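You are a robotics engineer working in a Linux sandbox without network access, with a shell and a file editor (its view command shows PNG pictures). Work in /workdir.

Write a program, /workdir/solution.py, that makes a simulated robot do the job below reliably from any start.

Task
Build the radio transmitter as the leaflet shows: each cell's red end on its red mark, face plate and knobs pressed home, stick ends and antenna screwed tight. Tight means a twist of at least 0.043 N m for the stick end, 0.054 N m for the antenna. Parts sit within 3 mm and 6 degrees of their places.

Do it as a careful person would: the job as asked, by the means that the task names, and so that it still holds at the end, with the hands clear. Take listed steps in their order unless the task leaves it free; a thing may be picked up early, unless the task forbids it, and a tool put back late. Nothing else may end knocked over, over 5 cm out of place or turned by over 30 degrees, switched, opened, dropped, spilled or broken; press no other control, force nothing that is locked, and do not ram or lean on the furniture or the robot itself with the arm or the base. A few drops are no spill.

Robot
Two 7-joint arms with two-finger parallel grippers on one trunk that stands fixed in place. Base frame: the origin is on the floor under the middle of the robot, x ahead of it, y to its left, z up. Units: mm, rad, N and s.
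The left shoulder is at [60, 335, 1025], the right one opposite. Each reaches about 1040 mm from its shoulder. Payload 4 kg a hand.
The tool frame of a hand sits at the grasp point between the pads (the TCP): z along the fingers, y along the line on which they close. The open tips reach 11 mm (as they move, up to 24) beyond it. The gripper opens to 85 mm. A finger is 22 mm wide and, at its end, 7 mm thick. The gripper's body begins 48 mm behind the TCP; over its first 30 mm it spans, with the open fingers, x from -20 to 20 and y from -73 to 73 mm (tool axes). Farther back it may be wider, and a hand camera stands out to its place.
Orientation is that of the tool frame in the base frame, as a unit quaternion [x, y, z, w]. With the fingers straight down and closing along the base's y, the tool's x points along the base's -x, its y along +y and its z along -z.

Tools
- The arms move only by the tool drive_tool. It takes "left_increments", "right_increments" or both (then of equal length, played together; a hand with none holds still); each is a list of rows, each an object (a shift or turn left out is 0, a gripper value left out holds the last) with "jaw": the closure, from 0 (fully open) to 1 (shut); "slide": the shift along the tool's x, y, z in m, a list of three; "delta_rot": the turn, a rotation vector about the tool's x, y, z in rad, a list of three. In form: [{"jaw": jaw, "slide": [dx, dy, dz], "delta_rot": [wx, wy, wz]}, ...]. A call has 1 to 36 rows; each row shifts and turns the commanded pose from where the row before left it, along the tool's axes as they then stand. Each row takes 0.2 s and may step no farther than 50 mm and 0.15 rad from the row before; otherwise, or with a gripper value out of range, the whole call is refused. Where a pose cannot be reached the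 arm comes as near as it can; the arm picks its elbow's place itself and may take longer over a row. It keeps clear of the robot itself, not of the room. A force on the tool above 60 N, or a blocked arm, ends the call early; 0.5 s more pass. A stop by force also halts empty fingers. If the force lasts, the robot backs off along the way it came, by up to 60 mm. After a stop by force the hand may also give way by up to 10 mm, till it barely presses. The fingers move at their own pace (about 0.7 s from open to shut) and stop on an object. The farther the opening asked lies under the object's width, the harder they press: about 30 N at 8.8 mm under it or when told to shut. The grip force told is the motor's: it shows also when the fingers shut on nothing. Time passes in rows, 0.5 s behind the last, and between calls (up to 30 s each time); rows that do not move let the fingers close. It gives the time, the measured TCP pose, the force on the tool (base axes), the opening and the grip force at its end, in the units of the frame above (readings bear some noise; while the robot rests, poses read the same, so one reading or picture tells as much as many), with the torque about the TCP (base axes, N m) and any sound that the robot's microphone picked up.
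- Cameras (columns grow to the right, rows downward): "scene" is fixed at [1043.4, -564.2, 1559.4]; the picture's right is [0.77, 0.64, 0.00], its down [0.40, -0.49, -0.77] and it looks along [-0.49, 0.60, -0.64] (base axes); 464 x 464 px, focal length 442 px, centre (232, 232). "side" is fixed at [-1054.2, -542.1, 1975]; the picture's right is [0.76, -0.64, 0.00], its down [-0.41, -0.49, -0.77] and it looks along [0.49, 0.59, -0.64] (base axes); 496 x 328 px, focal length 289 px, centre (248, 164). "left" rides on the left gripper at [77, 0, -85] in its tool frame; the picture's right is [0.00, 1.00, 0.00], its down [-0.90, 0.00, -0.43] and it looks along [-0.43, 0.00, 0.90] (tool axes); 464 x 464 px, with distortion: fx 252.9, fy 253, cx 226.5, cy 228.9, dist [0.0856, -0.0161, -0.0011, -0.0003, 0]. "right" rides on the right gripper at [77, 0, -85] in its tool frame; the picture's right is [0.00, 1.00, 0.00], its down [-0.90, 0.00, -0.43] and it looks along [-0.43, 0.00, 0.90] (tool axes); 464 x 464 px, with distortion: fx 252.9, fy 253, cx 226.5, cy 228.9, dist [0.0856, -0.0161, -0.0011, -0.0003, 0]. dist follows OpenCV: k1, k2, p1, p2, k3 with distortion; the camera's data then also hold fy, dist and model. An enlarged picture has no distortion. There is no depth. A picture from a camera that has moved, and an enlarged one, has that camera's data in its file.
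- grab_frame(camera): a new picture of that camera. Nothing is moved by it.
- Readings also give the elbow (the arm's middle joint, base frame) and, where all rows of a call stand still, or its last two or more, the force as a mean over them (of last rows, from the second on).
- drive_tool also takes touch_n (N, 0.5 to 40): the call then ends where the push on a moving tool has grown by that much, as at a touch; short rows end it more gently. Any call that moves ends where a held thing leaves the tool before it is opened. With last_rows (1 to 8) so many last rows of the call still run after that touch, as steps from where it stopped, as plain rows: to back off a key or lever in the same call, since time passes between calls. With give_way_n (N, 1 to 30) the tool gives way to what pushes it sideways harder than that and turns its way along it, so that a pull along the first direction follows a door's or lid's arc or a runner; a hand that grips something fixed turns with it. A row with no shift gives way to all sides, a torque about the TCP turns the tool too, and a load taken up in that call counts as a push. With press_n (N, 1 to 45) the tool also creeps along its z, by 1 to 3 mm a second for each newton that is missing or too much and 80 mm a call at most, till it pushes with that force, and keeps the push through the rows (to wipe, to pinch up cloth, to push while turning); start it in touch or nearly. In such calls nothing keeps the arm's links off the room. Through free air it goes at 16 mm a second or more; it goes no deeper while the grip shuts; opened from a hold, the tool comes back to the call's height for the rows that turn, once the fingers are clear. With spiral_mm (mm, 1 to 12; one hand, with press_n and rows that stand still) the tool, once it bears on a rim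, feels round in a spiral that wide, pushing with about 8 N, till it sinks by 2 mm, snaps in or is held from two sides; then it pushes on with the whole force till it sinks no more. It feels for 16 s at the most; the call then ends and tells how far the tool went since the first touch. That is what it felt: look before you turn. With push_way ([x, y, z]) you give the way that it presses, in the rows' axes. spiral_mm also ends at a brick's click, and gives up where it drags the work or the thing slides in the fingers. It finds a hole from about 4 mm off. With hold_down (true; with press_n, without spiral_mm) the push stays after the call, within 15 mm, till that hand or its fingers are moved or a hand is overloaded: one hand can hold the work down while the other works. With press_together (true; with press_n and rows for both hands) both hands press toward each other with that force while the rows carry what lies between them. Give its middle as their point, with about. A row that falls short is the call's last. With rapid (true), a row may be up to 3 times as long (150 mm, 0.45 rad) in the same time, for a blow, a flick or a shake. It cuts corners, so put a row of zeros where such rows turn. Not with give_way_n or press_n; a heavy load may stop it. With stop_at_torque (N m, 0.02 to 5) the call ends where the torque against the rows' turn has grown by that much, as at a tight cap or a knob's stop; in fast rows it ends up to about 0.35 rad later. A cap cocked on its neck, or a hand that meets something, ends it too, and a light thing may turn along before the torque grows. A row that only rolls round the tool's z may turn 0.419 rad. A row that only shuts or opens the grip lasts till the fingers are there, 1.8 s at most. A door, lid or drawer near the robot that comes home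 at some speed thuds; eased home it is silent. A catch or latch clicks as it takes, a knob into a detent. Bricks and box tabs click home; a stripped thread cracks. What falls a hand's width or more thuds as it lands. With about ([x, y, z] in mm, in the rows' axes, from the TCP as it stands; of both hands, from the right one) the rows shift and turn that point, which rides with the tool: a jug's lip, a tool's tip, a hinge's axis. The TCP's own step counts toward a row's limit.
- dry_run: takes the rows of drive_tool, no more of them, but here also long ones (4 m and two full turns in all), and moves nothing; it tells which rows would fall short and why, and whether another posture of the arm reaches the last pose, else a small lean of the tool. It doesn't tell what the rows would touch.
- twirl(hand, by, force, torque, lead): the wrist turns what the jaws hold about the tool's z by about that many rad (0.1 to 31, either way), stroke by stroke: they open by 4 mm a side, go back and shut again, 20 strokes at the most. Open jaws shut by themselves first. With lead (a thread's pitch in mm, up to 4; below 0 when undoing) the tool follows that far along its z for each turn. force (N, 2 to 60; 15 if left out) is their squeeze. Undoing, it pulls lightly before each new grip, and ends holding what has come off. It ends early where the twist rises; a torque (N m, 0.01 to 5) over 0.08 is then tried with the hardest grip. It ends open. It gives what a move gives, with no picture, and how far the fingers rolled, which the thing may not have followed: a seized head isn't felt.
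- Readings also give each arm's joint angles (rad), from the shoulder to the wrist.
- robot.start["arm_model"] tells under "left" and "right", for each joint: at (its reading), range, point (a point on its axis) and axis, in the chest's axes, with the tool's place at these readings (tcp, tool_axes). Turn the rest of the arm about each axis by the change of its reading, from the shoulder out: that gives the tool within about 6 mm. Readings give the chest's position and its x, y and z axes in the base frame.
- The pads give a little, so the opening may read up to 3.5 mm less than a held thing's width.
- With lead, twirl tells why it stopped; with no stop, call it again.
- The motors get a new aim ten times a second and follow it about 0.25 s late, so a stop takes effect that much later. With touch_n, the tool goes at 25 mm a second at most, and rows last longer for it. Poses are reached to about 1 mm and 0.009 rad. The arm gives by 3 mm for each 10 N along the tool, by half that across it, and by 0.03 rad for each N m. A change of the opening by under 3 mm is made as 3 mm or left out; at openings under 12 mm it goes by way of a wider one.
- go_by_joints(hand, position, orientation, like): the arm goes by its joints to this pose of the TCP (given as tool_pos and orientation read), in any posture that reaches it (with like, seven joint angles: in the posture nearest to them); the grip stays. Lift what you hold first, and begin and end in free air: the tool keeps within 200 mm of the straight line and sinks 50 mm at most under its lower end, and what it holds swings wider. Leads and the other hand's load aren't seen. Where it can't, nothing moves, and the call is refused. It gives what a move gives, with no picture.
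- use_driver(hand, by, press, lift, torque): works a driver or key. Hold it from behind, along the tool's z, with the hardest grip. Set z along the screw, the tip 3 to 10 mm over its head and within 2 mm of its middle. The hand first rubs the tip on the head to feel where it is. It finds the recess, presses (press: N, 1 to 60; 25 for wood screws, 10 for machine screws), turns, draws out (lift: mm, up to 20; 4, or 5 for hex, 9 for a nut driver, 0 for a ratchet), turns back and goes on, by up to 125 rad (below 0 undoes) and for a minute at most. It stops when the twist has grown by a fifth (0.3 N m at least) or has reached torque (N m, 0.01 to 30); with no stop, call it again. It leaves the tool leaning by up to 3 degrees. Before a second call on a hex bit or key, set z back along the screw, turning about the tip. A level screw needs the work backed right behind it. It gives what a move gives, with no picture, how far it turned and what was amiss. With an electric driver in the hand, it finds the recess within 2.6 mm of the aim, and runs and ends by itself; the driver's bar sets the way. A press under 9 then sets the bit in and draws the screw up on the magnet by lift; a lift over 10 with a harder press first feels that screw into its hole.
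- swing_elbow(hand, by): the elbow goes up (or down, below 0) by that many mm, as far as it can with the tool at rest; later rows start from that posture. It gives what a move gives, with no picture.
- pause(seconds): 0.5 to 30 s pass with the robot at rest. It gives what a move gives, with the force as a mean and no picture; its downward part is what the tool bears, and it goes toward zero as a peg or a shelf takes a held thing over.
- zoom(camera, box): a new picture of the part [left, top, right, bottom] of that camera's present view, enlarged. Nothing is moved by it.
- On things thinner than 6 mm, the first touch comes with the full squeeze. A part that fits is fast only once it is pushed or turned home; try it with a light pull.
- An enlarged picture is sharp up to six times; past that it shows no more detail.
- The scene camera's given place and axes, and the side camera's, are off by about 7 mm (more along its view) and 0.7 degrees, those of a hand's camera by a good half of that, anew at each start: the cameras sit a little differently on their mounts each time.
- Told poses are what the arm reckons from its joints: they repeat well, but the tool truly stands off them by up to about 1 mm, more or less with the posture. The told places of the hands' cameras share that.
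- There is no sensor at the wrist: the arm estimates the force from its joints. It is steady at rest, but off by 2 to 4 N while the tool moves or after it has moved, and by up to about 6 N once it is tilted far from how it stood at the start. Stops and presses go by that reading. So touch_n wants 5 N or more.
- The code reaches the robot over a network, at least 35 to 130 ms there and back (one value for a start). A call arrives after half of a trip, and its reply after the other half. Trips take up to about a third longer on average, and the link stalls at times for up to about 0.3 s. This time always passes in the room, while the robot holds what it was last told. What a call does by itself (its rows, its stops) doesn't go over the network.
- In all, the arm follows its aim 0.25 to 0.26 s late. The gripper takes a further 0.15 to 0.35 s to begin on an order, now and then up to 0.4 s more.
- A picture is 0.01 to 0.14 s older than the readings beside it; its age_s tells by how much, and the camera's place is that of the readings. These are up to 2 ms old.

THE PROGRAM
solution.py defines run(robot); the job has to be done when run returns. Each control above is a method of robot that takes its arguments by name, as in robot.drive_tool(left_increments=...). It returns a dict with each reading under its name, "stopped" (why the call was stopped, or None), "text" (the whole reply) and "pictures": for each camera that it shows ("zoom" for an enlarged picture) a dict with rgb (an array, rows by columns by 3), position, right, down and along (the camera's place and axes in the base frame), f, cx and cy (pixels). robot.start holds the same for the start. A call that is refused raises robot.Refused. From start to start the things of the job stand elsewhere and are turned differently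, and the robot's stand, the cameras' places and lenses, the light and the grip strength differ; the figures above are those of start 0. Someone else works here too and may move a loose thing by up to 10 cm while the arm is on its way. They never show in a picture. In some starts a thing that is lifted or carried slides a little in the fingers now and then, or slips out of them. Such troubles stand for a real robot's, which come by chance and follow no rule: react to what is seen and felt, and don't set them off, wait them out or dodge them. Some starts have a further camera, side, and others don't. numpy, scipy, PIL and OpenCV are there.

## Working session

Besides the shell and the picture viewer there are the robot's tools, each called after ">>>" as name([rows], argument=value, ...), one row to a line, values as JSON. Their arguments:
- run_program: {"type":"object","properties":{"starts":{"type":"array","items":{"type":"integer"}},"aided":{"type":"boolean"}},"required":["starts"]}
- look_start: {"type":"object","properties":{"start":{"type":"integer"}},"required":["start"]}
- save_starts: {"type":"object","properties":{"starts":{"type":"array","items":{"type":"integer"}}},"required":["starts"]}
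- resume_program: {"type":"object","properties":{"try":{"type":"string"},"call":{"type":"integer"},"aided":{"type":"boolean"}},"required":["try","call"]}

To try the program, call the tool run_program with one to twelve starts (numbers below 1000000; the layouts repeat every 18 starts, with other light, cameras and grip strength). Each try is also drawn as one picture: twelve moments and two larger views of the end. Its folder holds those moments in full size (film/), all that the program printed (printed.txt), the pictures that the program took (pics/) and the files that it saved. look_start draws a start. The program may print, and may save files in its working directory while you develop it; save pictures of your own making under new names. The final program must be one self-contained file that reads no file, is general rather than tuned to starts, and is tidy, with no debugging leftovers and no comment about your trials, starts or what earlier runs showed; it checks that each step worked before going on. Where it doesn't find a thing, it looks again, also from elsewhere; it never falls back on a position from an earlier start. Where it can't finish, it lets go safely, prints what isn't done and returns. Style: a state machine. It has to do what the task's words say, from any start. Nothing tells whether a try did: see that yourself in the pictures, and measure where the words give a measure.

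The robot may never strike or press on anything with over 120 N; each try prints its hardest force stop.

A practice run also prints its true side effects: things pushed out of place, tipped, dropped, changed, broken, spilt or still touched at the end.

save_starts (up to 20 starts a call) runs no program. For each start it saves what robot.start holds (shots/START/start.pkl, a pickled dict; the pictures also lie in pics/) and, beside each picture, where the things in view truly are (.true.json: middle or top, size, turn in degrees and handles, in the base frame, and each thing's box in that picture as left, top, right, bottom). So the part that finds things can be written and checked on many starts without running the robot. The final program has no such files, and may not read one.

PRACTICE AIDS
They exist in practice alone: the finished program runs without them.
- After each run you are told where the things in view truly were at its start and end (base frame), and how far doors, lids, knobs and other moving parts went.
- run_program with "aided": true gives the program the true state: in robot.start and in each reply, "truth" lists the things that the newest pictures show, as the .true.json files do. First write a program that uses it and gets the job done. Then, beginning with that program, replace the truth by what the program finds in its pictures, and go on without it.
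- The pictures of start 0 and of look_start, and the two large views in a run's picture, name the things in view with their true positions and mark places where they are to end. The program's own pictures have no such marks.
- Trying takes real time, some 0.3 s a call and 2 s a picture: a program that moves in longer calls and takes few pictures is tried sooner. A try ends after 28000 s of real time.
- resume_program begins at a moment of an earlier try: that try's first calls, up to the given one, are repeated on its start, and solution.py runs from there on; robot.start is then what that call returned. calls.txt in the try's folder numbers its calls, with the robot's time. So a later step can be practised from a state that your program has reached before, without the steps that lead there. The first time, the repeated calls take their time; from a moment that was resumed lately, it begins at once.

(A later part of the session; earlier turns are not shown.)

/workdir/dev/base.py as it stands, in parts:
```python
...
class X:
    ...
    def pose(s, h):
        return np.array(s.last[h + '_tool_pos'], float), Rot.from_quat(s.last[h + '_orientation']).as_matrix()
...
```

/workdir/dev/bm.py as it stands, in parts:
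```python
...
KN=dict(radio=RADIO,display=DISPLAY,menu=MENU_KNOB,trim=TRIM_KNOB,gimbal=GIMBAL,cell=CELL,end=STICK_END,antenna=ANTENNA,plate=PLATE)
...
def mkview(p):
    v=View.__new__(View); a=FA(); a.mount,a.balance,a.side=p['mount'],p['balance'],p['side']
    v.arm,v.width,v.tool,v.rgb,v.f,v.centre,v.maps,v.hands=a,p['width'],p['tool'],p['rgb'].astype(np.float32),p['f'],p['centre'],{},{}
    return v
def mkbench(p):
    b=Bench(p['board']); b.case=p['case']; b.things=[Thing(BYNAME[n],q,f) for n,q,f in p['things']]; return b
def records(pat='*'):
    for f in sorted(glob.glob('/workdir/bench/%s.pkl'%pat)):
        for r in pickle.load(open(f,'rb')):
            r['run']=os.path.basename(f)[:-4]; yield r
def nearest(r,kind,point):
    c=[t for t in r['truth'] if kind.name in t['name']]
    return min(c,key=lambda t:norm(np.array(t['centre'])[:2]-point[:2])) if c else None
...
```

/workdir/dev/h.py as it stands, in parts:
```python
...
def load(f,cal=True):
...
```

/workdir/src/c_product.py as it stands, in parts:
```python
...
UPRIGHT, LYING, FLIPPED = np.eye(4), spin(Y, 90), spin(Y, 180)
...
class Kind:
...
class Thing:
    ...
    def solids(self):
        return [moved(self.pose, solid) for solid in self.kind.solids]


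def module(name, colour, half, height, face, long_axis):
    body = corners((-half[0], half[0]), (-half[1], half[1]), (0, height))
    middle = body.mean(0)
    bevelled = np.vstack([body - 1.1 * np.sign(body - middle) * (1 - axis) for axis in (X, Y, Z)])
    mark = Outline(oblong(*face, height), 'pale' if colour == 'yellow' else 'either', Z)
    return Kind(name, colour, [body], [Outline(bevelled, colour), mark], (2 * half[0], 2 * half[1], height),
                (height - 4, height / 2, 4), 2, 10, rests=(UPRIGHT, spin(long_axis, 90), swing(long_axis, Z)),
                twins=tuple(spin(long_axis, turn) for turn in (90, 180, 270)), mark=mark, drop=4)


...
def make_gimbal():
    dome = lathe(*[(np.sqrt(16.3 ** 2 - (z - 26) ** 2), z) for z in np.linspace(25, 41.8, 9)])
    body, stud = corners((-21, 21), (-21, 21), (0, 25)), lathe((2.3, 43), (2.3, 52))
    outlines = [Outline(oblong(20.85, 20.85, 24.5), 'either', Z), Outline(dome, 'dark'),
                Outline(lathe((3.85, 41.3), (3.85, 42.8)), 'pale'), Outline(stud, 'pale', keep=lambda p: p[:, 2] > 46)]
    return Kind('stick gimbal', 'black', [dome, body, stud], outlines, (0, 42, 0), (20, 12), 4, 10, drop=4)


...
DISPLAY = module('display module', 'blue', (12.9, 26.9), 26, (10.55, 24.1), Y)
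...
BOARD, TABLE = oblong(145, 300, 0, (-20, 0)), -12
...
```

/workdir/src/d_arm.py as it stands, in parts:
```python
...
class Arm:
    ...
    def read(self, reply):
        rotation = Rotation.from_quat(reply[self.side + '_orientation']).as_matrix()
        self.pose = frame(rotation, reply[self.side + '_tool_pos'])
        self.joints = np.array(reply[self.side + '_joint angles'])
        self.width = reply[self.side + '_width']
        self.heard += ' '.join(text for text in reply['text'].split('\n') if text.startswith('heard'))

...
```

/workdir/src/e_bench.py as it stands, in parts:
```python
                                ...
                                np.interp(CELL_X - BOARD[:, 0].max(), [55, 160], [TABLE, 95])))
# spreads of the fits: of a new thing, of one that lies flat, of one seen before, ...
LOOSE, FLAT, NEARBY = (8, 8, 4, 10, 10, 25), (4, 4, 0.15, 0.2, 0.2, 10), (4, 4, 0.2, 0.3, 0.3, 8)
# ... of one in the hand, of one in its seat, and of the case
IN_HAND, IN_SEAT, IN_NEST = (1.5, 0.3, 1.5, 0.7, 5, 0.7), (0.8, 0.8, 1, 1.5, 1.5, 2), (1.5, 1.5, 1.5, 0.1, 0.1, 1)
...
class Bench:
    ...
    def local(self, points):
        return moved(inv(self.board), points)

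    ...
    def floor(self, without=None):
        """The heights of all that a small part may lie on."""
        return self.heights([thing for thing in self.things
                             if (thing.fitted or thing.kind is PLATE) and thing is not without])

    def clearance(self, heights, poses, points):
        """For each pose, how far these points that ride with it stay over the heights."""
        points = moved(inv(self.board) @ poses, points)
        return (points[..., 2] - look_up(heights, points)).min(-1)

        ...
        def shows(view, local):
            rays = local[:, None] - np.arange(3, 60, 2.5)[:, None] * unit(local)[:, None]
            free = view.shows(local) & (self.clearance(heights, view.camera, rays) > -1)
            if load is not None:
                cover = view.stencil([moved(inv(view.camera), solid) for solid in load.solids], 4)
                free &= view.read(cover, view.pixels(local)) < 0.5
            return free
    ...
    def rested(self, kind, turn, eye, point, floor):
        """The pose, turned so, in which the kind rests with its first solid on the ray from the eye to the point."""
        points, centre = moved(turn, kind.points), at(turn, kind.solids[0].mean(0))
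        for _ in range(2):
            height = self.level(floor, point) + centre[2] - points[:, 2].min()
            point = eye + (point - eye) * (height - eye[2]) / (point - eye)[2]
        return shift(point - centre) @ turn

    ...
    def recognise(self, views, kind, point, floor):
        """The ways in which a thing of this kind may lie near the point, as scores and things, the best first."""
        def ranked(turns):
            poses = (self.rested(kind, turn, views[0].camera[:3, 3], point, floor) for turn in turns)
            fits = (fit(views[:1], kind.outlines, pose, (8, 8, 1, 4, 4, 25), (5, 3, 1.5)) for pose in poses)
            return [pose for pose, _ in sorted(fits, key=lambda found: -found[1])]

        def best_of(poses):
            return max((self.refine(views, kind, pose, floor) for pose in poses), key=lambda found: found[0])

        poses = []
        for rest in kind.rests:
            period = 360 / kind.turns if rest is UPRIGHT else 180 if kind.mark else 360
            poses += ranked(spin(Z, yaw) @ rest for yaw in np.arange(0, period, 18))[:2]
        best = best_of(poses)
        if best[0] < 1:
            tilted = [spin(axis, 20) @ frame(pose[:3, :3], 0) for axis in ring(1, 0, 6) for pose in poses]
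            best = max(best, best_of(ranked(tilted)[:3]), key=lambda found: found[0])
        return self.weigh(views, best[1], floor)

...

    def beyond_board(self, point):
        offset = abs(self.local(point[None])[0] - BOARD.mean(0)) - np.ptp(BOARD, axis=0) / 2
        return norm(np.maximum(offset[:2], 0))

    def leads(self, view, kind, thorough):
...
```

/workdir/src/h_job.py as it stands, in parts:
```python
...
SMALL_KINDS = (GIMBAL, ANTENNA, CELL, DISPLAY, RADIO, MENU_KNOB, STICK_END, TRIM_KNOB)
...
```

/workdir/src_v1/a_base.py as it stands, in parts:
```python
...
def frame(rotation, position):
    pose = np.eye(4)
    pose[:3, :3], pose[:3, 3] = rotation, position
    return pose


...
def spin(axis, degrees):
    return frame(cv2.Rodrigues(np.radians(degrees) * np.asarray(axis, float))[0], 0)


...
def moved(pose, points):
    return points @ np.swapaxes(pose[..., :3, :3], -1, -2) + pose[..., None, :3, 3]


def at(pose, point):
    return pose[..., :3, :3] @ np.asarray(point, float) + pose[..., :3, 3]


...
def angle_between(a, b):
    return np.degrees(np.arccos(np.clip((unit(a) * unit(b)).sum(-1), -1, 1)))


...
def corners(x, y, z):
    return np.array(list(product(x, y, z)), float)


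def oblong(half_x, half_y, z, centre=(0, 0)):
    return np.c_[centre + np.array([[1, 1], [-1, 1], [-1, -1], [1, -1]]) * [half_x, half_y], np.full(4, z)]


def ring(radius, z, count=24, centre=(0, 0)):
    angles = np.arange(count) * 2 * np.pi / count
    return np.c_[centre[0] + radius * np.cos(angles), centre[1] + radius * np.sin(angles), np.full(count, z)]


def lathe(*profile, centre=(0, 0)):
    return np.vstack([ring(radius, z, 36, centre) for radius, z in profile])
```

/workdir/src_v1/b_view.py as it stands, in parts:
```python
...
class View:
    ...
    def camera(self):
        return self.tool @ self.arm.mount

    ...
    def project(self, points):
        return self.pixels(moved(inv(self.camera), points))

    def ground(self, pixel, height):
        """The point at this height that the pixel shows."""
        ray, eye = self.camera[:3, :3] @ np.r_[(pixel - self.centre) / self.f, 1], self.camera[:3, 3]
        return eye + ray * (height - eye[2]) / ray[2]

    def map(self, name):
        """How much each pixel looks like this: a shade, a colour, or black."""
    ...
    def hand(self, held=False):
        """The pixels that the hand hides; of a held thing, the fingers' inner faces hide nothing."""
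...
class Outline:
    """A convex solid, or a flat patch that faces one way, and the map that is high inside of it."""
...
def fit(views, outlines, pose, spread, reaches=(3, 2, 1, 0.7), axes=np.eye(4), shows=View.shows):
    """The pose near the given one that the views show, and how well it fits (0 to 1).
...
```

```bash
cd /workdir && python - <<'E'
import re
def sub(f,a,b,n=1):
    s=open(f).read(); assert s.count(a)>=1,(f,a); assert n==0 or s.count(a)==n,(f,a,s.count(a)); open(f,'w').write(s.replace(a,b))
sub('src/c_product.py','''def module(name, colour, half, height, face, long_axis):
    body = corners((-half[0], half[0]), (-half[1], half[1]), (0, height))
    middle = body.mean(0)
    bevelled = np.vstack([body - 1.1 * np.sign(body - middle) * (1 - axis) for axis in (X, Y, Z)])
    mark = Outline(oblong(*face, height), 'pale' if colour == 'yellow' else 'either', Z)
    return Kind(name, colour, [body], [Outline(bevelled, colour), mark], (2 * half[0], 2 * half[1], height),
''','''def bevelled(box, bevel):
    return np.vstack([box - bevel * np.sign(box - box.mean(0)) * (1 - axis) for axis in (X, Y, Z)])


def module(name, colour, half, height, face, long_axis):
    body = corners((-half[0], half[0]), (-half[1], half[1]), (0, height))
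    mark = Outline(oblong(*face, height), 'pale' if colour == 'yellow' else 'either', Z)
    return Kind(name, colour, [body], [Outline(bevelled(body, 1.1), colour), mark], (2 * half[0], 2 * half[1], height),
''')
sub('src/c_product.py','''    dome = lathe(*[(np.sqrt(16.3 ** 2 - (z - 26) ** 2), z) for z in np.linspace(25, 41.8, 9)])
    body, stud = corners((-21, 21), (-21, 21), (0, 25)), lathe((2.3, 43), (2.3, 52))
    outlines = [Outline(oblong(20.85, 20.85, 24.5), 'either', Z), Outline(dome, 'dark'),
                Outline(lathe((3.85, 41.3), (3.85, 42.8)), 'pale'), Outline(stud, 'pale', keep=lambda p: p[:, 2] > 46)]
''','''    dome = lathe(*[(16.3 * np.cos(angle), 27.5 + 10.7 * np.sin(angle)) for angle in np.linspace(-0.23, 1.4, 10)])
    body, stud = corners((-20.9, 20.9), (-20.9, 20.9), (0, 25)), lathe((3.9, 38), (2.3, 52))
    outlines = [Outline(bevelled(body, 1.7), 'either', keep=lambda p: p[:, 2] < 23, rough=0.3),
                Outline(oblong(20.85, 20.85, 24.2), 'either', Z), Outline(dome, 'dark'), Outline(ring(3.85, 42.3), 'pale'),
                Outline(lathe((2.3, 43), (2.3, 51)), 'pale', keep=lambda p: p[:, 2] > 46)]
''')
sub('src/e_bench.py','''        def ranked(turns):
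            poses = (self.rested(kind, turn, views[0].camera[:3, 3], point, floor) for turn in turns)
            fits = (fit(views[:1], kind.outlines, pose, (8, 8, 1, 4, 4, 25), (5, 3, 1.5)) for pose in poses)
''','''        def ranked(turns):
            poses = (self.rested(kind, turn, views[0].camera[:3, 3], point, floor) for turn in turns)
            fits = (fit(views[:1], kind.outlines, pose, ROUGH, (5, 3, 1.5)) for pose in poses)
''')
sub('src/e_bench.py','''        poses = []
        for rest in kind.rests:
            period = 360 / kind.turns if rest is UPRIGHT else 180 if kind.mark else 360
            poses += ranked(spin(Z, yaw) @ rest for yaw in np.arange(0, period, 18))[:2]
''','''        poses = []
        for rest, tip in product(kind.rests, self.tips(point, kind.size)):
            period = 360 / kind.turns if rest is UPRIGHT else 180 if kind.mark else 360
            poses += ranked(tip @ spin(Z, yaw) @ rest for yaw in np.arange(0, period, 18))[:2]
''')
sub('src/e_bench.py','''            tilted = [spin(axis, 20) @ frame(pose[:3, :3], 0) for axis in ring(1, 0, 6) for pose in poses]
            best = max(best, best_of(ranked(tilted)[:3]), key=lambda found: found[0])
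''','''            tilted = [spin(axis, 20) @ frame(pose[:3, :3], 0) for axis in ring(1, 0, 6) for pose in poses]
            best = max(best, best_of(ranked(tilted)[:3]), key=lambda found: found[0])
''')
sub('src/e_bench.py','''    def beyond_board(self, point):
        offset = abs(self.local(point[None])[0] - BOARD.mean(0)) - np.ptp(BOARD, axis=0) / 2
        return norm(np.maximum(offset[:2], 0))
''','''    def overhang(self, point):
        """How far the point lies beyond the board's edges along x and y, and to which sides."""
        offset = (self.local(point[None])[0] - BOARD.mean(0))[:2]
        return abs(offset) - np.ptp(BOARD, axis=0)[:2] / 2, np.sign(offset)

    def beyond_board(self, point):
        return norm(np.maximum(self.overhang(point)[0], 0))

    def tips(self, point, size):
        """How a thing of this size may lean at the point: not at all, or over an edge of the board."""
        return [UPRIGHT] + [spin(np.cross(Z, side * way), 17) for excess, side, way
                            in zip(*self.overhang(point), self.board[:3, :2].T) if -8 < excess < 0.9 * size]
''')
sub('src/e_bench.py','''# spreads of the fits: of a new thing, of one that lies flat, of one seen before, ...
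LOOSE, FLAT, NEARBY = (8, 8, 4, 10, 10, 25), (4, 4, 0.15, 0.2, 0.2, 10), (4, 4, 0.2, 0.3, 0.3, 8)
''','''# spreads of the fits: of a first guess, of a new thing, of one that lies flat, of one seen before, ...
ROUGH, LOOSE = (8, 8, 2, 4, 4, 25), (8, 8, 4, 10, 10, 25)
FLAT, NEARBY = (4, 4, 0.15, 0.2, 0.2, 10), (4, 4, 0.2, 0.3, 0.3, 8)
''')
E
cat > dev/t20.py <<'E'
exec(open('/workdir/dev/bm.py').read())
name=sys.argv[1]; kind=KN[name]; nf=0; seen=set()
for r in records(sys.argv[2] if len(sys.argv)>2 else '*'):
    if r['what']=='rec' and r['kind']==kind.name:
        t=nearest(r,kind,r['point']); near=t and norm(np.array(t['centre'])[:2]-r['point'][:2])<35
        key=(r['run'],tuple(np.round(r['point']/3)),round(r['views'][0]['f']))
        if key in seen or (r['run']=='022_start11' and r['call']>130 and not near): continue
        seen.add(key)
        vs=[mkview(p) for p in r['views']]; b=mkbench(r['bench']); floor=b.floor(); t0=time.time()
        sc,th=b.recognise(vs,kind,r['point'],floor)[0]
        shown=vs[0].shows(moved(inv(vs[0].camera)@th.pose,kind.skin)).mean(); clear=b.clearance(floor,th.pose,(kind.points+kind.middle)/2)
        tilt=angle_between(th.pose[:3,2],Z)
        if near: print('T',r['run'][4:],r['call'],len(vs),'old %.2f new %.2f shown %.2f'%(r['res'][0][0],sc,shown),th.middle-t['centre'],'tilt %.0f/%d'%(tilt,t['tilt']),'clear %.0f'%clear,'%.1fs'%(time.time()-t0),flush=True)
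        else:
            nf+=1
            if sc*shown>0.55: print('F',r['run'][4:],r['call'],'old %.2f new %.2f shown %.2f'%(r['res'][0][0],sc,shown),th.middle,'tilt %.0f'%tilt,'clear %.0f'%clear,flush=True)
print('false',nf)
E
time python dev/t20.py gimbal
```

```text
T start0 42 1 old 1.04 new 1.10 shown 1.00 [-0.25  0.93 -0.09] tilt 0/0 clear 13 0.4s
T start0 51 1 old 1.07 new 1.12 shown 1.00 [-0.32  0.75 -0.02] tilt 0/0 clear 13 0.4s
T start1 43 1 old 1.04 new 1.11 shown 1.00 [-0.2   0.72 -0.12] tilt 0/0 clear 13 0.4s
T start1 52 1 old 0.96 new 1.09 shown 0.99 [-0.31  0.56 -0.12] tilt 0/0 clear 13 0.7s
T start10 41 1 old 1.13 new 1.11 shown 1.00 [-0.15 -0.79  0.12] tilt 0/0 clear 13 0.4s
T start10 52 1 old 1.03 new 1.10 shown 1.00 [-0.18 -2.11  0.2 ] tilt 0/0 clear 13 0.4s
T start11 37 1 old 0.74 new 0.65 shown 0.64 [ 2.05 -4.57 -8.45] tilt 91/19 clear 11 1.2s
T start11 47 1 old 0.74 new 0.59 shown 0.76 [-9.59  2.64  6.5 ] tilt 87/19 clear 24 1.1s
T start11 56 1 old 0.86 new 1.09 shown 1.00 [-0.05  0.61 -0.11] tilt 0/0 clear 13 0.4s
T start11 57 1 old 0.93 new 0.83 shown 0.71 [ 3.74  3.44 -8.7 ] tilt 75/19 clear 10 1.2s
T start11 63 1 old 0.68 new 0.43 shown 0.64 [-14.7   -2.42  -6.21] tilt 0/19 clear 1 1.1s
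T start11 75 1 old 0.64 new 0.90 shown 1.00 [ 0.55 -1.42 -0.09] tilt 18/19 clear 17 1.0s
T start11 81 1 old 0.67 new 0.94 shown 1.00 [ 0.49 -1.46 -0.79] tilt 18/19 clear 16 1.0s
F start11 89 old 0.46 new 0.59 shown 1.00 [709.72  76.68 776.68] tilt 90 clear 10
T start11 91 1 old 0.68 new 0.92 shown 1.00 [-1.47  1.19  0.27] tilt 18/19 clear 17 1.2s
T start11 168 1 old 0.62 new 0.65 shown 0.64 [-1.34 -0.96 -3.23] tilt 92/19 clear 16 0.9s
T start11 178 1 old 1.00 new 0.59 shown 0.65 [-0.84  1.08 -0.1 ] tilt 101/19 clear 20 0.9s
T start11 213 2 old 0.89 new 0.94 shown 1.00 [ 0.58 -1.36  0.24] tilt 18/19 clear 17 1.1s
T start11 219 1 old 0.68 new 0.64 shown 0.59 [  9.32  -4.55 -11.31] tilt 90/19 clear 10 0.9s
T start11 228 1 old 1.00 new 0.64 shown 0.77 [-9.47  2.6   6.41] tilt 88/19 clear 24 1.0s
T start11 235 1 old 0.83 new 1.08 shown 1.00 [ 0.51  0.43 -0.11] tilt 0/0 clear 13 0.3s
T start11 255 1 old 0.68 new 0.91 shown 1.00 [ 0.87 -1.46 -0.16] tilt 18/19 clear 16 1.0s
T start11 263 1 old 0.67 new 0.94 shown 1.00 [ 0.39 -1.63 -0.66] tilt 18/19 clear 16 0.9s
T start11 272 1 old 0.68 new 0.93 shown 1.00 [-1.74  1.24  0.29] tilt 18/19 clear 17 1.0s
T start12 36 1 old 1.05 new 1.09 shown 1.00 [ 0.19 -0.15 -0.32] tilt 0/0 clear 13 0.7s
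T start12 50 1 old 1.03 new 1.12 shown 1.00 [ 0.69 -0.19 -0.32] tilt 0/0 clear 13 0.4s
T start2 43 1 old 0.89 new 0.82 shown 0.70 [-1.26  0.54 -0.6 ] tilt 76/16 clear 20 1.0s
T start2 53 1 old 1.08 new 1.11 shown 1.00 [-0.77 -0.29 -0.3 ] tilt 0/0 clear 13 0.4s
T start2 54 1 old 0.62 new 0.60 shown 0.70 [-3.31  0.18  1.81] tilt 110/16 clear 20 0.9s
T start2 62 1 old 0.70 new 0.55 shown 0.51 [ 15.87   7.25 -13.4 ] tilt 90/16 clear 10 1.0s
T start2 72 1 old 0.73 new 0.93 shown 1.00 [-0.04 -0.16 -1.11] tilt 16/16 clear 17 1.1s
T start2 103 2 old 0.92 new 0.95 shown 1.00 [-0.26 -0.34 -0.81] tilt 16/16 clear 17 1.2s
T start3 43 1 old 0.69 new 0.81 shown 0.60 [ 3.44 -6.45 -4.7 ] tilt 90/0 clear 10 0.5s
T start3 52 1 old 1.03 new 1.10 shown 1.00 [-0.42 -2.53  0.43] tilt 0/0 clear 13 0.3s
T start3 72 1 old 0.77 new 0.96 shown 1.00 [ 0.3  -0.48 -0.24] tilt 14/14 clear 16 0.9s
T start3 95 2 old 0.94 new 0.96 shown 1.00 [-0.12 -0.42 -0.13] tilt 14/14 clear 16 1.1s
T start4 43 1 old 1.07 new 1.10 shown 1.00 [-2.   -0.09 -0.49] tilt 0/0 clear 13 0.4s
T start4 50 1 old 1.07 new 1.09 shown 1.00 [-1.32 -0.61 -0.47] tilt 0/0 clear 13 0.4s
T start5 37 1 old 0.73 new 0.96 shown 1.00 [-0.72  0.35  1.62] tilt 20/21 clear 18 1.0s
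T start5 52 1 old 0.99 new 1.10 shown 0.97 [-1.62 -1.23  0.05] tilt 0/0 clear 13 0.4s
T start5 84 2 old 0.45 new 0.34 shown 1.00 [  2.45  -8.27 -11.13] tilt 90/21 clear 10 1.5s
T start5 88 1 old 0.50 new 0.97 shown 1.00 [-0.66  0.24  1.52] tilt 20/21 clear 18 1.1s
T start5 102 1 old 0.89 new 0.95 shown 0.98 [-0.23 -0.8   0.14] tilt 20/21 clear 16 1.1s
T start6 42 1 old 1.08 new 1.13 shown 0.98 [-0.78 -1.79 -0.94] tilt 0/0 clear 13 0.3s
T start6 50 1 old 1.00 new 0.49 shown 0.75 [-6.38 -0.27 -1.02] tilt 35/18 clear 13 0.9s
T start6 60 1 old 1.00 new 0.55 shown 0.51 [ 3.08 -1.61 -1.01] tilt 73/18 clear 18 1.0s
T start6 69 1 old 0.71 new 0.92 shown 1.00 [-1.81  1.37 -2.39] tilt 18/18 clear 15 1.0s
T start6 114 2 old 0.99 new 0.97 shown 1.00 [-2.13  1.43 -2.55] tilt 18/18 clear 15 1.4s
T start6 171 2 old 0.43 new 0.49 shown 1.00 [  2.83   5.92 -16.03] tilt 90/11 clear 10 0.8s
T start6 202 1 old 0.68 new 0.62 shown 0.55 [-2.13 -0.18  0.04] tilt 77/11 clear 23 0.6s
F start6 207 old 0.46 new 0.59 shown 1.00 [626.58 -27.82 776.95] tilt 90 clear -32
T start6 209 1 old 0.96 new 0.93 shown 1.00 [-1.74  1.67 -3.96] tilt 14/11 clear 18 0.6s
T start6 213 2 old 0.99 new 0.98 shown 1.00 [-1.72  1.39 -2.89] tilt 11/11 clear 19 0.8s
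T start7 37 1 old 1.09 new 1.11 shown 0.93 [0.08 0.68 0.58] tilt 0/0 clear 13 0.4s
T start7 49 1 old 1.07 new 1.11 shown 1.00 [ 0.45 -0.44  0.64] tilt 0/0 clear 13 0.4s
T start8 45 1 old 0.53 new 0.63 shown 0.51 [  9.99  -6.41 -13.32] tilt 90/16 clear 10 1.2s
T start8 53 1 old 1.06 new 1.11 shown 1.00 [ 0.52  0.36 -0.22] tilt 0/0 clear 13 0.4s
T start8 54 1 old 0.55 new 0.66 shown 0.72 [  6.63   1.8  -13.33] tilt 90/16 clear 10 1.1s
T start8 63 1 old 0.51 new 0.59 shown 0.57 [  4.34   4.52 -11.55] tilt 109/16 clear 12 1.2s
F start8 70 old 0.39 new 0.59 shown 1.00 [ 797.18 -230.35  772.67] tilt 90 clear 10
T start8 71 1 old 0.55 new 0.95 shown 0.65 [ 2.06  2.28 -4.3 ] tilt 81/16 clear 17 1.2s
F start8 80 old 0.55 new 0.58 shown 1.00 [710.72  39.13 781.75] tilt 0 clear 13
T start8 84 1 old 0.74 new 0.92 shown 1.00 [-0.76 -0.41 -0.11] tilt 16/16 clear 18 1.1s
T start9 37 1 old 0.57 new 0.65 shown 0.71 [-2.79  1.83  1.73] tilt 20/16 clear 19 1.0s
T start9 45 1 old 0.59 new 0.78 shown 0.86 [-5.48  1.67  4.34] tilt 82/16 clear 25 1.0s
T start9 55 1 old 1.10 new 1.13 shown 1.00 [-0.41  0.74 -0.23] tilt 0/0 clear 13 0.4s
T start9 56 1 old 0.83 new 0.78 shown 0.85 [-4.14 -0.76  2.57] tilt 84/16 clear 22 1.2s
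T start9 64 1 old 0.94 new 0.88 shown 0.74 [-1.61 -1.27 -0.14] tilt 73/16 clear 18 1.1s
T start9 77 1 old 0.71 new 0.93 shown 1.00 [-0.7  -0.77  0.82] tilt 15/16 clear 18 1.2s
T start9 102 2 old 0.97 new 0.97 shown 1.00 [-0.47 -0.7  -0.11] tilt 15/16 clear 17 1.4s
false 113
real	2m22.400s
user	2m21.752s
sys	0m0.248s
```

```bash
cd /workdir && cat > dev/t21.py <<'E'
exec(open('/workdir/dev/bm.py').read())
from collections import defaultdict
ST=defaultdict(list)
for r in records():
    if r['what']!='ov' or (r['run']=='022_start11' and r['call']>130): continue
    v=mkview(r['views'][0]); b=mkbench(r['bench'])
    for kind in SMALL_KINDS:
        h=b.board[2,3]+(30 if kind.colour=='black' else 8)
        mask=np.uint8(v.map(kind.colour)*(1-v.hand())>0.35)
        if kind is DISPLAY: mask=cv2.morphologyEx(mask,cv2.MORPH_CLOSE,np.ones((13,13),np.uint8))
        extent=np.sort(np.ptp(kind.solids[0],axis=0))
        for c in cv2.findContours(mask,cv2.RETR_CCOMP,cv2.CHAIN_APPROX_NONE)[0]:
            px,size,_=cv2.minAreaRect(c); p=v.ground(np.array(px),h)
            short,long=np.sort(size)*at(inv(v.camera),p)[2]/v.f
            if not(0.5*extent[0]<short<1.9*extent[1] and long<1.9*extent[2] and cv2.contourArea(c,True)<0) or b.beyond_board(p)>160: continue
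            sol=cv2.contourArea(c)/max(cv2.contourArea(cv2.convexHull(c)),1)
            true=False
            for t in r['truth']:
                if kind.name in t['name']:
                    cc=np.array(t['centre'],float)
                    if norm(v.project(cc[None])[0]-px)*at(inv(v.camera),cc)[2]/v.f<(18 if kind.size>45 else 10):
                        true=True; ok=v.shows(moved(inv(v.camera),cc+kind.size/2*np.vstack([np.eye(3),-np.eye(3)]))).all()
            if true and not ok: continue
            ST[kind.name,true].append((short/extent[0],short/extent[1],long/extent[2],sol))
for (k,t),v in sorted(ST.items()):
    v=np.array(v); print(k,t,len(v),'min',v.min(0),'p5',np.percentile(v,5,axis=0),'max',v.max(0),'pass',np.sum((v[:,2]>0.6)&(v[:,3]>0.75)&(v[:,0]>0.7)))
E
python dev/t21.py
```

```text
antenna False 705 min [0.5  0.5  0.11 0.03] p5 [0.54 0.54 0.16 0.21] max [1.9  1.9  1.86 1.  ] pass 17
antenna True 18 min [0.77 0.77 0.53 0.89] p5 [0.81 0.81 0.55 0.9 ] max [0.93 0.93 0.9  0.96] pass 10
cell False 253 min [0.5  0.5  0.19 0.02] p5 [0.56 0.56 0.26 0.45] max [1.88 1.88 1.88 1.  ] pass 127
cell True 58 min [0.96 0.96 0.96 0.92] p5 [0.98 0.98 0.97 0.95] max [1.18 1.18 1.03 1.  ] pass 58
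display module False 40 min [0.51 0.51 0.39 0.17] p5 [0.52 0.52 0.42 0.48] max [1.9  1.88 1.86 0.99] pass 11
display module True 43 min [0.79 0.78 0.62 0.05] p5 [0.95 0.94 0.96 0.08] max [1.42 1.41 1.31 0.96] pass 1
menu knob False 196 min [0.5  0.28 0.3  0.06] p5 [0.56 0.31 0.39 0.13] max [1.24 0.7  1.26 1.  ] pass 57
menu knob True 47 min [1.58 0.88 0.94 0.93] p5 [1.65 0.92 1.02 0.96] max [1.97 1.1  1.43 0.98] pass 47
radio module False 153 min [0.5  0.48 0.27 0.26] p5 [0.54 0.51 0.33 0.32] max [1.87 1.78 1.67 0.98] pass 23
radio module True 47 min [1.14 1.09 0.88 0.27] p5 [1.17 1.12 1.07 0.29] max [1.94 1.86 1.6  0.99] pass 15
stick end False 230 min [0.51 0.51 0.37 0.02] p5 [0.56 0.56 0.49 0.61] max [1.77 1.77 1.64 1.  ] pass 148
stick end True 95 min [0.88 0.88 0.97 0.91] p5 [0.94 0.94 1.19 0.93] max [1.35 1.35 1.68 0.98] pass 95
stick gimbal False 769 min [0.5  0.2  0.25 0.03] p5 [0.56 0.22 0.38 0.15] max [4.25 1.69 1.9  1.  ] pass 190
stick gimbal True 70 min [1.76 0.7  0.76 0.36] p5 [1.82 0.72 0.84 0.53] max [2.38 0.95 1.08 0.98] pass 35
trim knob False 88 min [0.5  0.49 0.54 0.21] p5 [0.52 0.51 0.57 0.31] max [1.62 1.6  1.87 0.98] pass 11
trim knob True 80 min [0.85 0.84 0.86 0.94] p5 [0.88 0.86 0.93 0.95] max [1.17 1.15 1.77 0.99] pass 80
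```

```bash
cd /workdir && cat > dev/t22.py <<'E'
import pickle,glob,sys,numpy as np
for run in sys.argv[1:]:
    f=open(glob.glob('/workdir/runs/'+run)[0]+'/rec.pkl','rb'); prev=pickle.load(f); n=0; out=[]
    while True:
        try: name,r=pickle.load(f)
        except EOFError: break
        n+=1
        if isinstance(r,str) or 'left_width' not in r: continue
        for s in('left','right'):
            if prev[s+'_grasp_force']>12 and r[s+'_width']>prev[s+'_width']+2: out.append('#%d %.1f>%.1f g%.1f Fz%.0f>%.0f'%(n,prev[s+'_width'],r[s+'_width'],r[s+'_grasp_force'],prev[s+'_ft_force'][2],r[s+'_ft_force'][2]))
        prev=r
    print(run,' | '.join(out[:16]))
E
python dev/t22.py 022_start6 022_start1 022_start2 022_start3 022_start12; grep -n -A14 'INSERT.*gimbal' runs/022_start6/log.txt | cut -c1-200 | head -40
```

```text
022_start6 #86 22.0>26.0 g0.0 Fz-1>-0 | #106 41.9>45.9 g0.0 Fz1>2 | #127 41.9>52.1 g0.2 Fz1>-1 | #144 41.9>52.1 g0.2 Fz-2>-3 | #166 41.9>48.0 g17.8 Fz3>1
022_start1 
022_start2 #96 22.0>25.6 g0.2 Fz1>1 | #115 42.0>52.0 g0.2 Fz2>-1
022_start3 #88 22.1>25.5 g0.2 Fz2>2 | #108 42.1>51.5 g0.1 Fz2>2 | #128 42.1>45.5 g0.0 Fz3>2 | #150 42.1>45.5 g0.1 Fz2>2 | #171 17.7>22.4 g0.2 Fz3>3 | #191 17.7>22.4 g0.0 Fz2>1 | #210 54.1>57.7 g0.0 Fz4>-0
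022_start12 #72 22.1>25.9 g0.1 Fz-2>-2 | #93 41.9>46.1 g0.0 Fz-1>-1 | #114 41.9>46.1 g0.1 Fz2>-1 | #133 17.6>21.6 g0.1 Fz-2>0 | #155 17.6>27.5 g0.0 Fz-1>-1 | #172 17.6>21.6 g0.0 Fz-1>-1 | #191 54.1>57.9 g0.0 Fz-0>-0
105:INSERT #103 t166 stick gimbal
106-    .l n6 [715.5  91.5 804.6] e[ 0.1 -0.  -0.3] a0.2 F[ 0.8 -1.3 -0.4] w41.9  
107-    .l n10 [715.5  91.6 790.7] e[0.1 0.1 0.8] a0.2 F[ 1.  -0.6  1.1] w41.9 touch=6 
108-    .l n1 [715.4  91.7 789.6] e[-0.   0.1 -0.6] a0.1 F[ 2.6 -0.5  1.8] w45.9  
109-    .l n4 [715.6  91.8 845.2] e[0.2 0.2 0.3] a0.1 F[ 2.2 -1.2  0.6] w45.9  
110-CHECK #107 t173 stick gimbal
111-    .l n7 [705.7  94.8 900.3] e[-0.1  0.8 -0.3] a0.3 F[ 0.4 -2.5  0.7] w84.9  
112-   fit seated stick gimbal sup 1.00 d[ 1.   0.6 -0.4] r[-0.1  0.4 -0.1] TRUE d[ 0.3 -0.2 -0.4] y180 t0
113-CHOOSE #109 t176 stick gimbal
114-INSPECT #109 t176 stick gimbal
115-    .l n18 [449.  379.2 999.4] e[-1.2 -1.  -0.4] a0.2 F[ 1.8  0.1 -0.2] w84.9  
116-    .r n13 [ 798.2 -202.4  879.2] e[ 0.3  0.7 -1.5] a0.2 F[-0.4 -0.2 -2.1] w85.2  
117-    .r n8 [ 783.  -159.2  885.9] e[ 0.1  0.1 -0.6] a0.2 F[-0.5  1.7 -1.2] w85.2  
118-   ways stick gimbal 2 0.48 [ 833.  -150.5  769.2] y7.1 t85.6 TRUE d[-2.   1.5 -2.8] y2 t18
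119-   ways stick gimbal 2 0.99 [ 832.9 -150.5  769.4] y92.0 t19.3 TRUE d[-2.1  1.5 -2.6] y2 t18
--
185:INSERT #161 t275 stick gimbal
186-    .l n6 [716.5   5.9 805.8] e[ 0.9  0.2 -0.1] a0.4 F[ 1.  -0.1  0.9] w41.9  
187-    .l n1 [715.1   5.6 806.3] e[-0.5 -0.1  0.4] a0.5 F[ 1.1  0.9 -0.1] w41.9  
188-    .l n1 [714.8   5.1 805.9] e[-0.8 -0.6 -0. ] a0.4 F[ 0.5 -1.4 -0.6] w41.9  
189-    .l n10 [715.2   5.8 792.1] e[-0.4  0.1  1.2] a0.2 F[-0.6 -0.7  2.9] w41.9 touch=6 
190-    .l n1 [715.8   6.  790.7] e[ 0.3  0.2 -0.7] a0.2 F[-0.1 -2.3  0.7] w48.0  
191-    .l n4 [715.2   5.2 848.5] e[-0.4 -0.7  1. ] a0.2 F[-0.5 -0.6 -0.2] w42.5  stopped in row 4 (left hand): the held thing left the tool; the commanded pose is now the measured one
192-  SETBACK the left arm stopped in row 4 (left hand): the held thing left the tool; the commanded pose is now the measured one
193-RECOVER #167 t285 stick gimbal
194-CHOOSE #167 t285 stick gimbal
195-INSPECT #167 t285 stick gimbal
196-    .l n7 [687.7  21.8 923.4] e[-0.2  0.1 -1.1] a0.2 F[ 0.2 -2.2  0.6] w84.9  
197-    .l n10 [712.6  61.5 914. ] e[ 0.5 -0.1 -0.4] a0.3 F[ 0.  -2.2  0.3] w84.9  
198-   ways stick gimbal 2 0.41 [714.4  -1.3 782.1] y179.7 t0.0 TRUE d[ -0.6  13.7 -10.9] y90 t11
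199-   ways stick gimbal 2 0.43 [715.1 -15.9 791.7] y41.2 t80.2 TRUE d[ 0.1 -0.9 -1.3] y90 t11
--
258:INSERT #223 t355 stick gimbal
259-    .l n6 [715.6   4.6 804.9] e[-0.1  0.3  1.5] a0.3 F[ 2.2 -1.7  3.1] w41.9  
260-    .l n9 [715.3   4.6 804.9] e[-0.4  0.3 14. ] a0.3 F[ 0.9 -2.3  1.7] w41.9 touch=6 stopped in row 5 (left hand): the force on the tool changed by as much
261-    .l n5 [712.4   1.7 804.9] e[-2.9 -2.9  0. ] a1.3 F[7.2 1.6 8. ] w41.9 press=12 spira=4 the left tool went since the first touch: [-3.4, -2.7, 0.2]
262-  ERROR Traceback (most recent call last):
263-  File "solution.py", line 1823, in g
264-    try: return f(s)
265-                ~^^^
```

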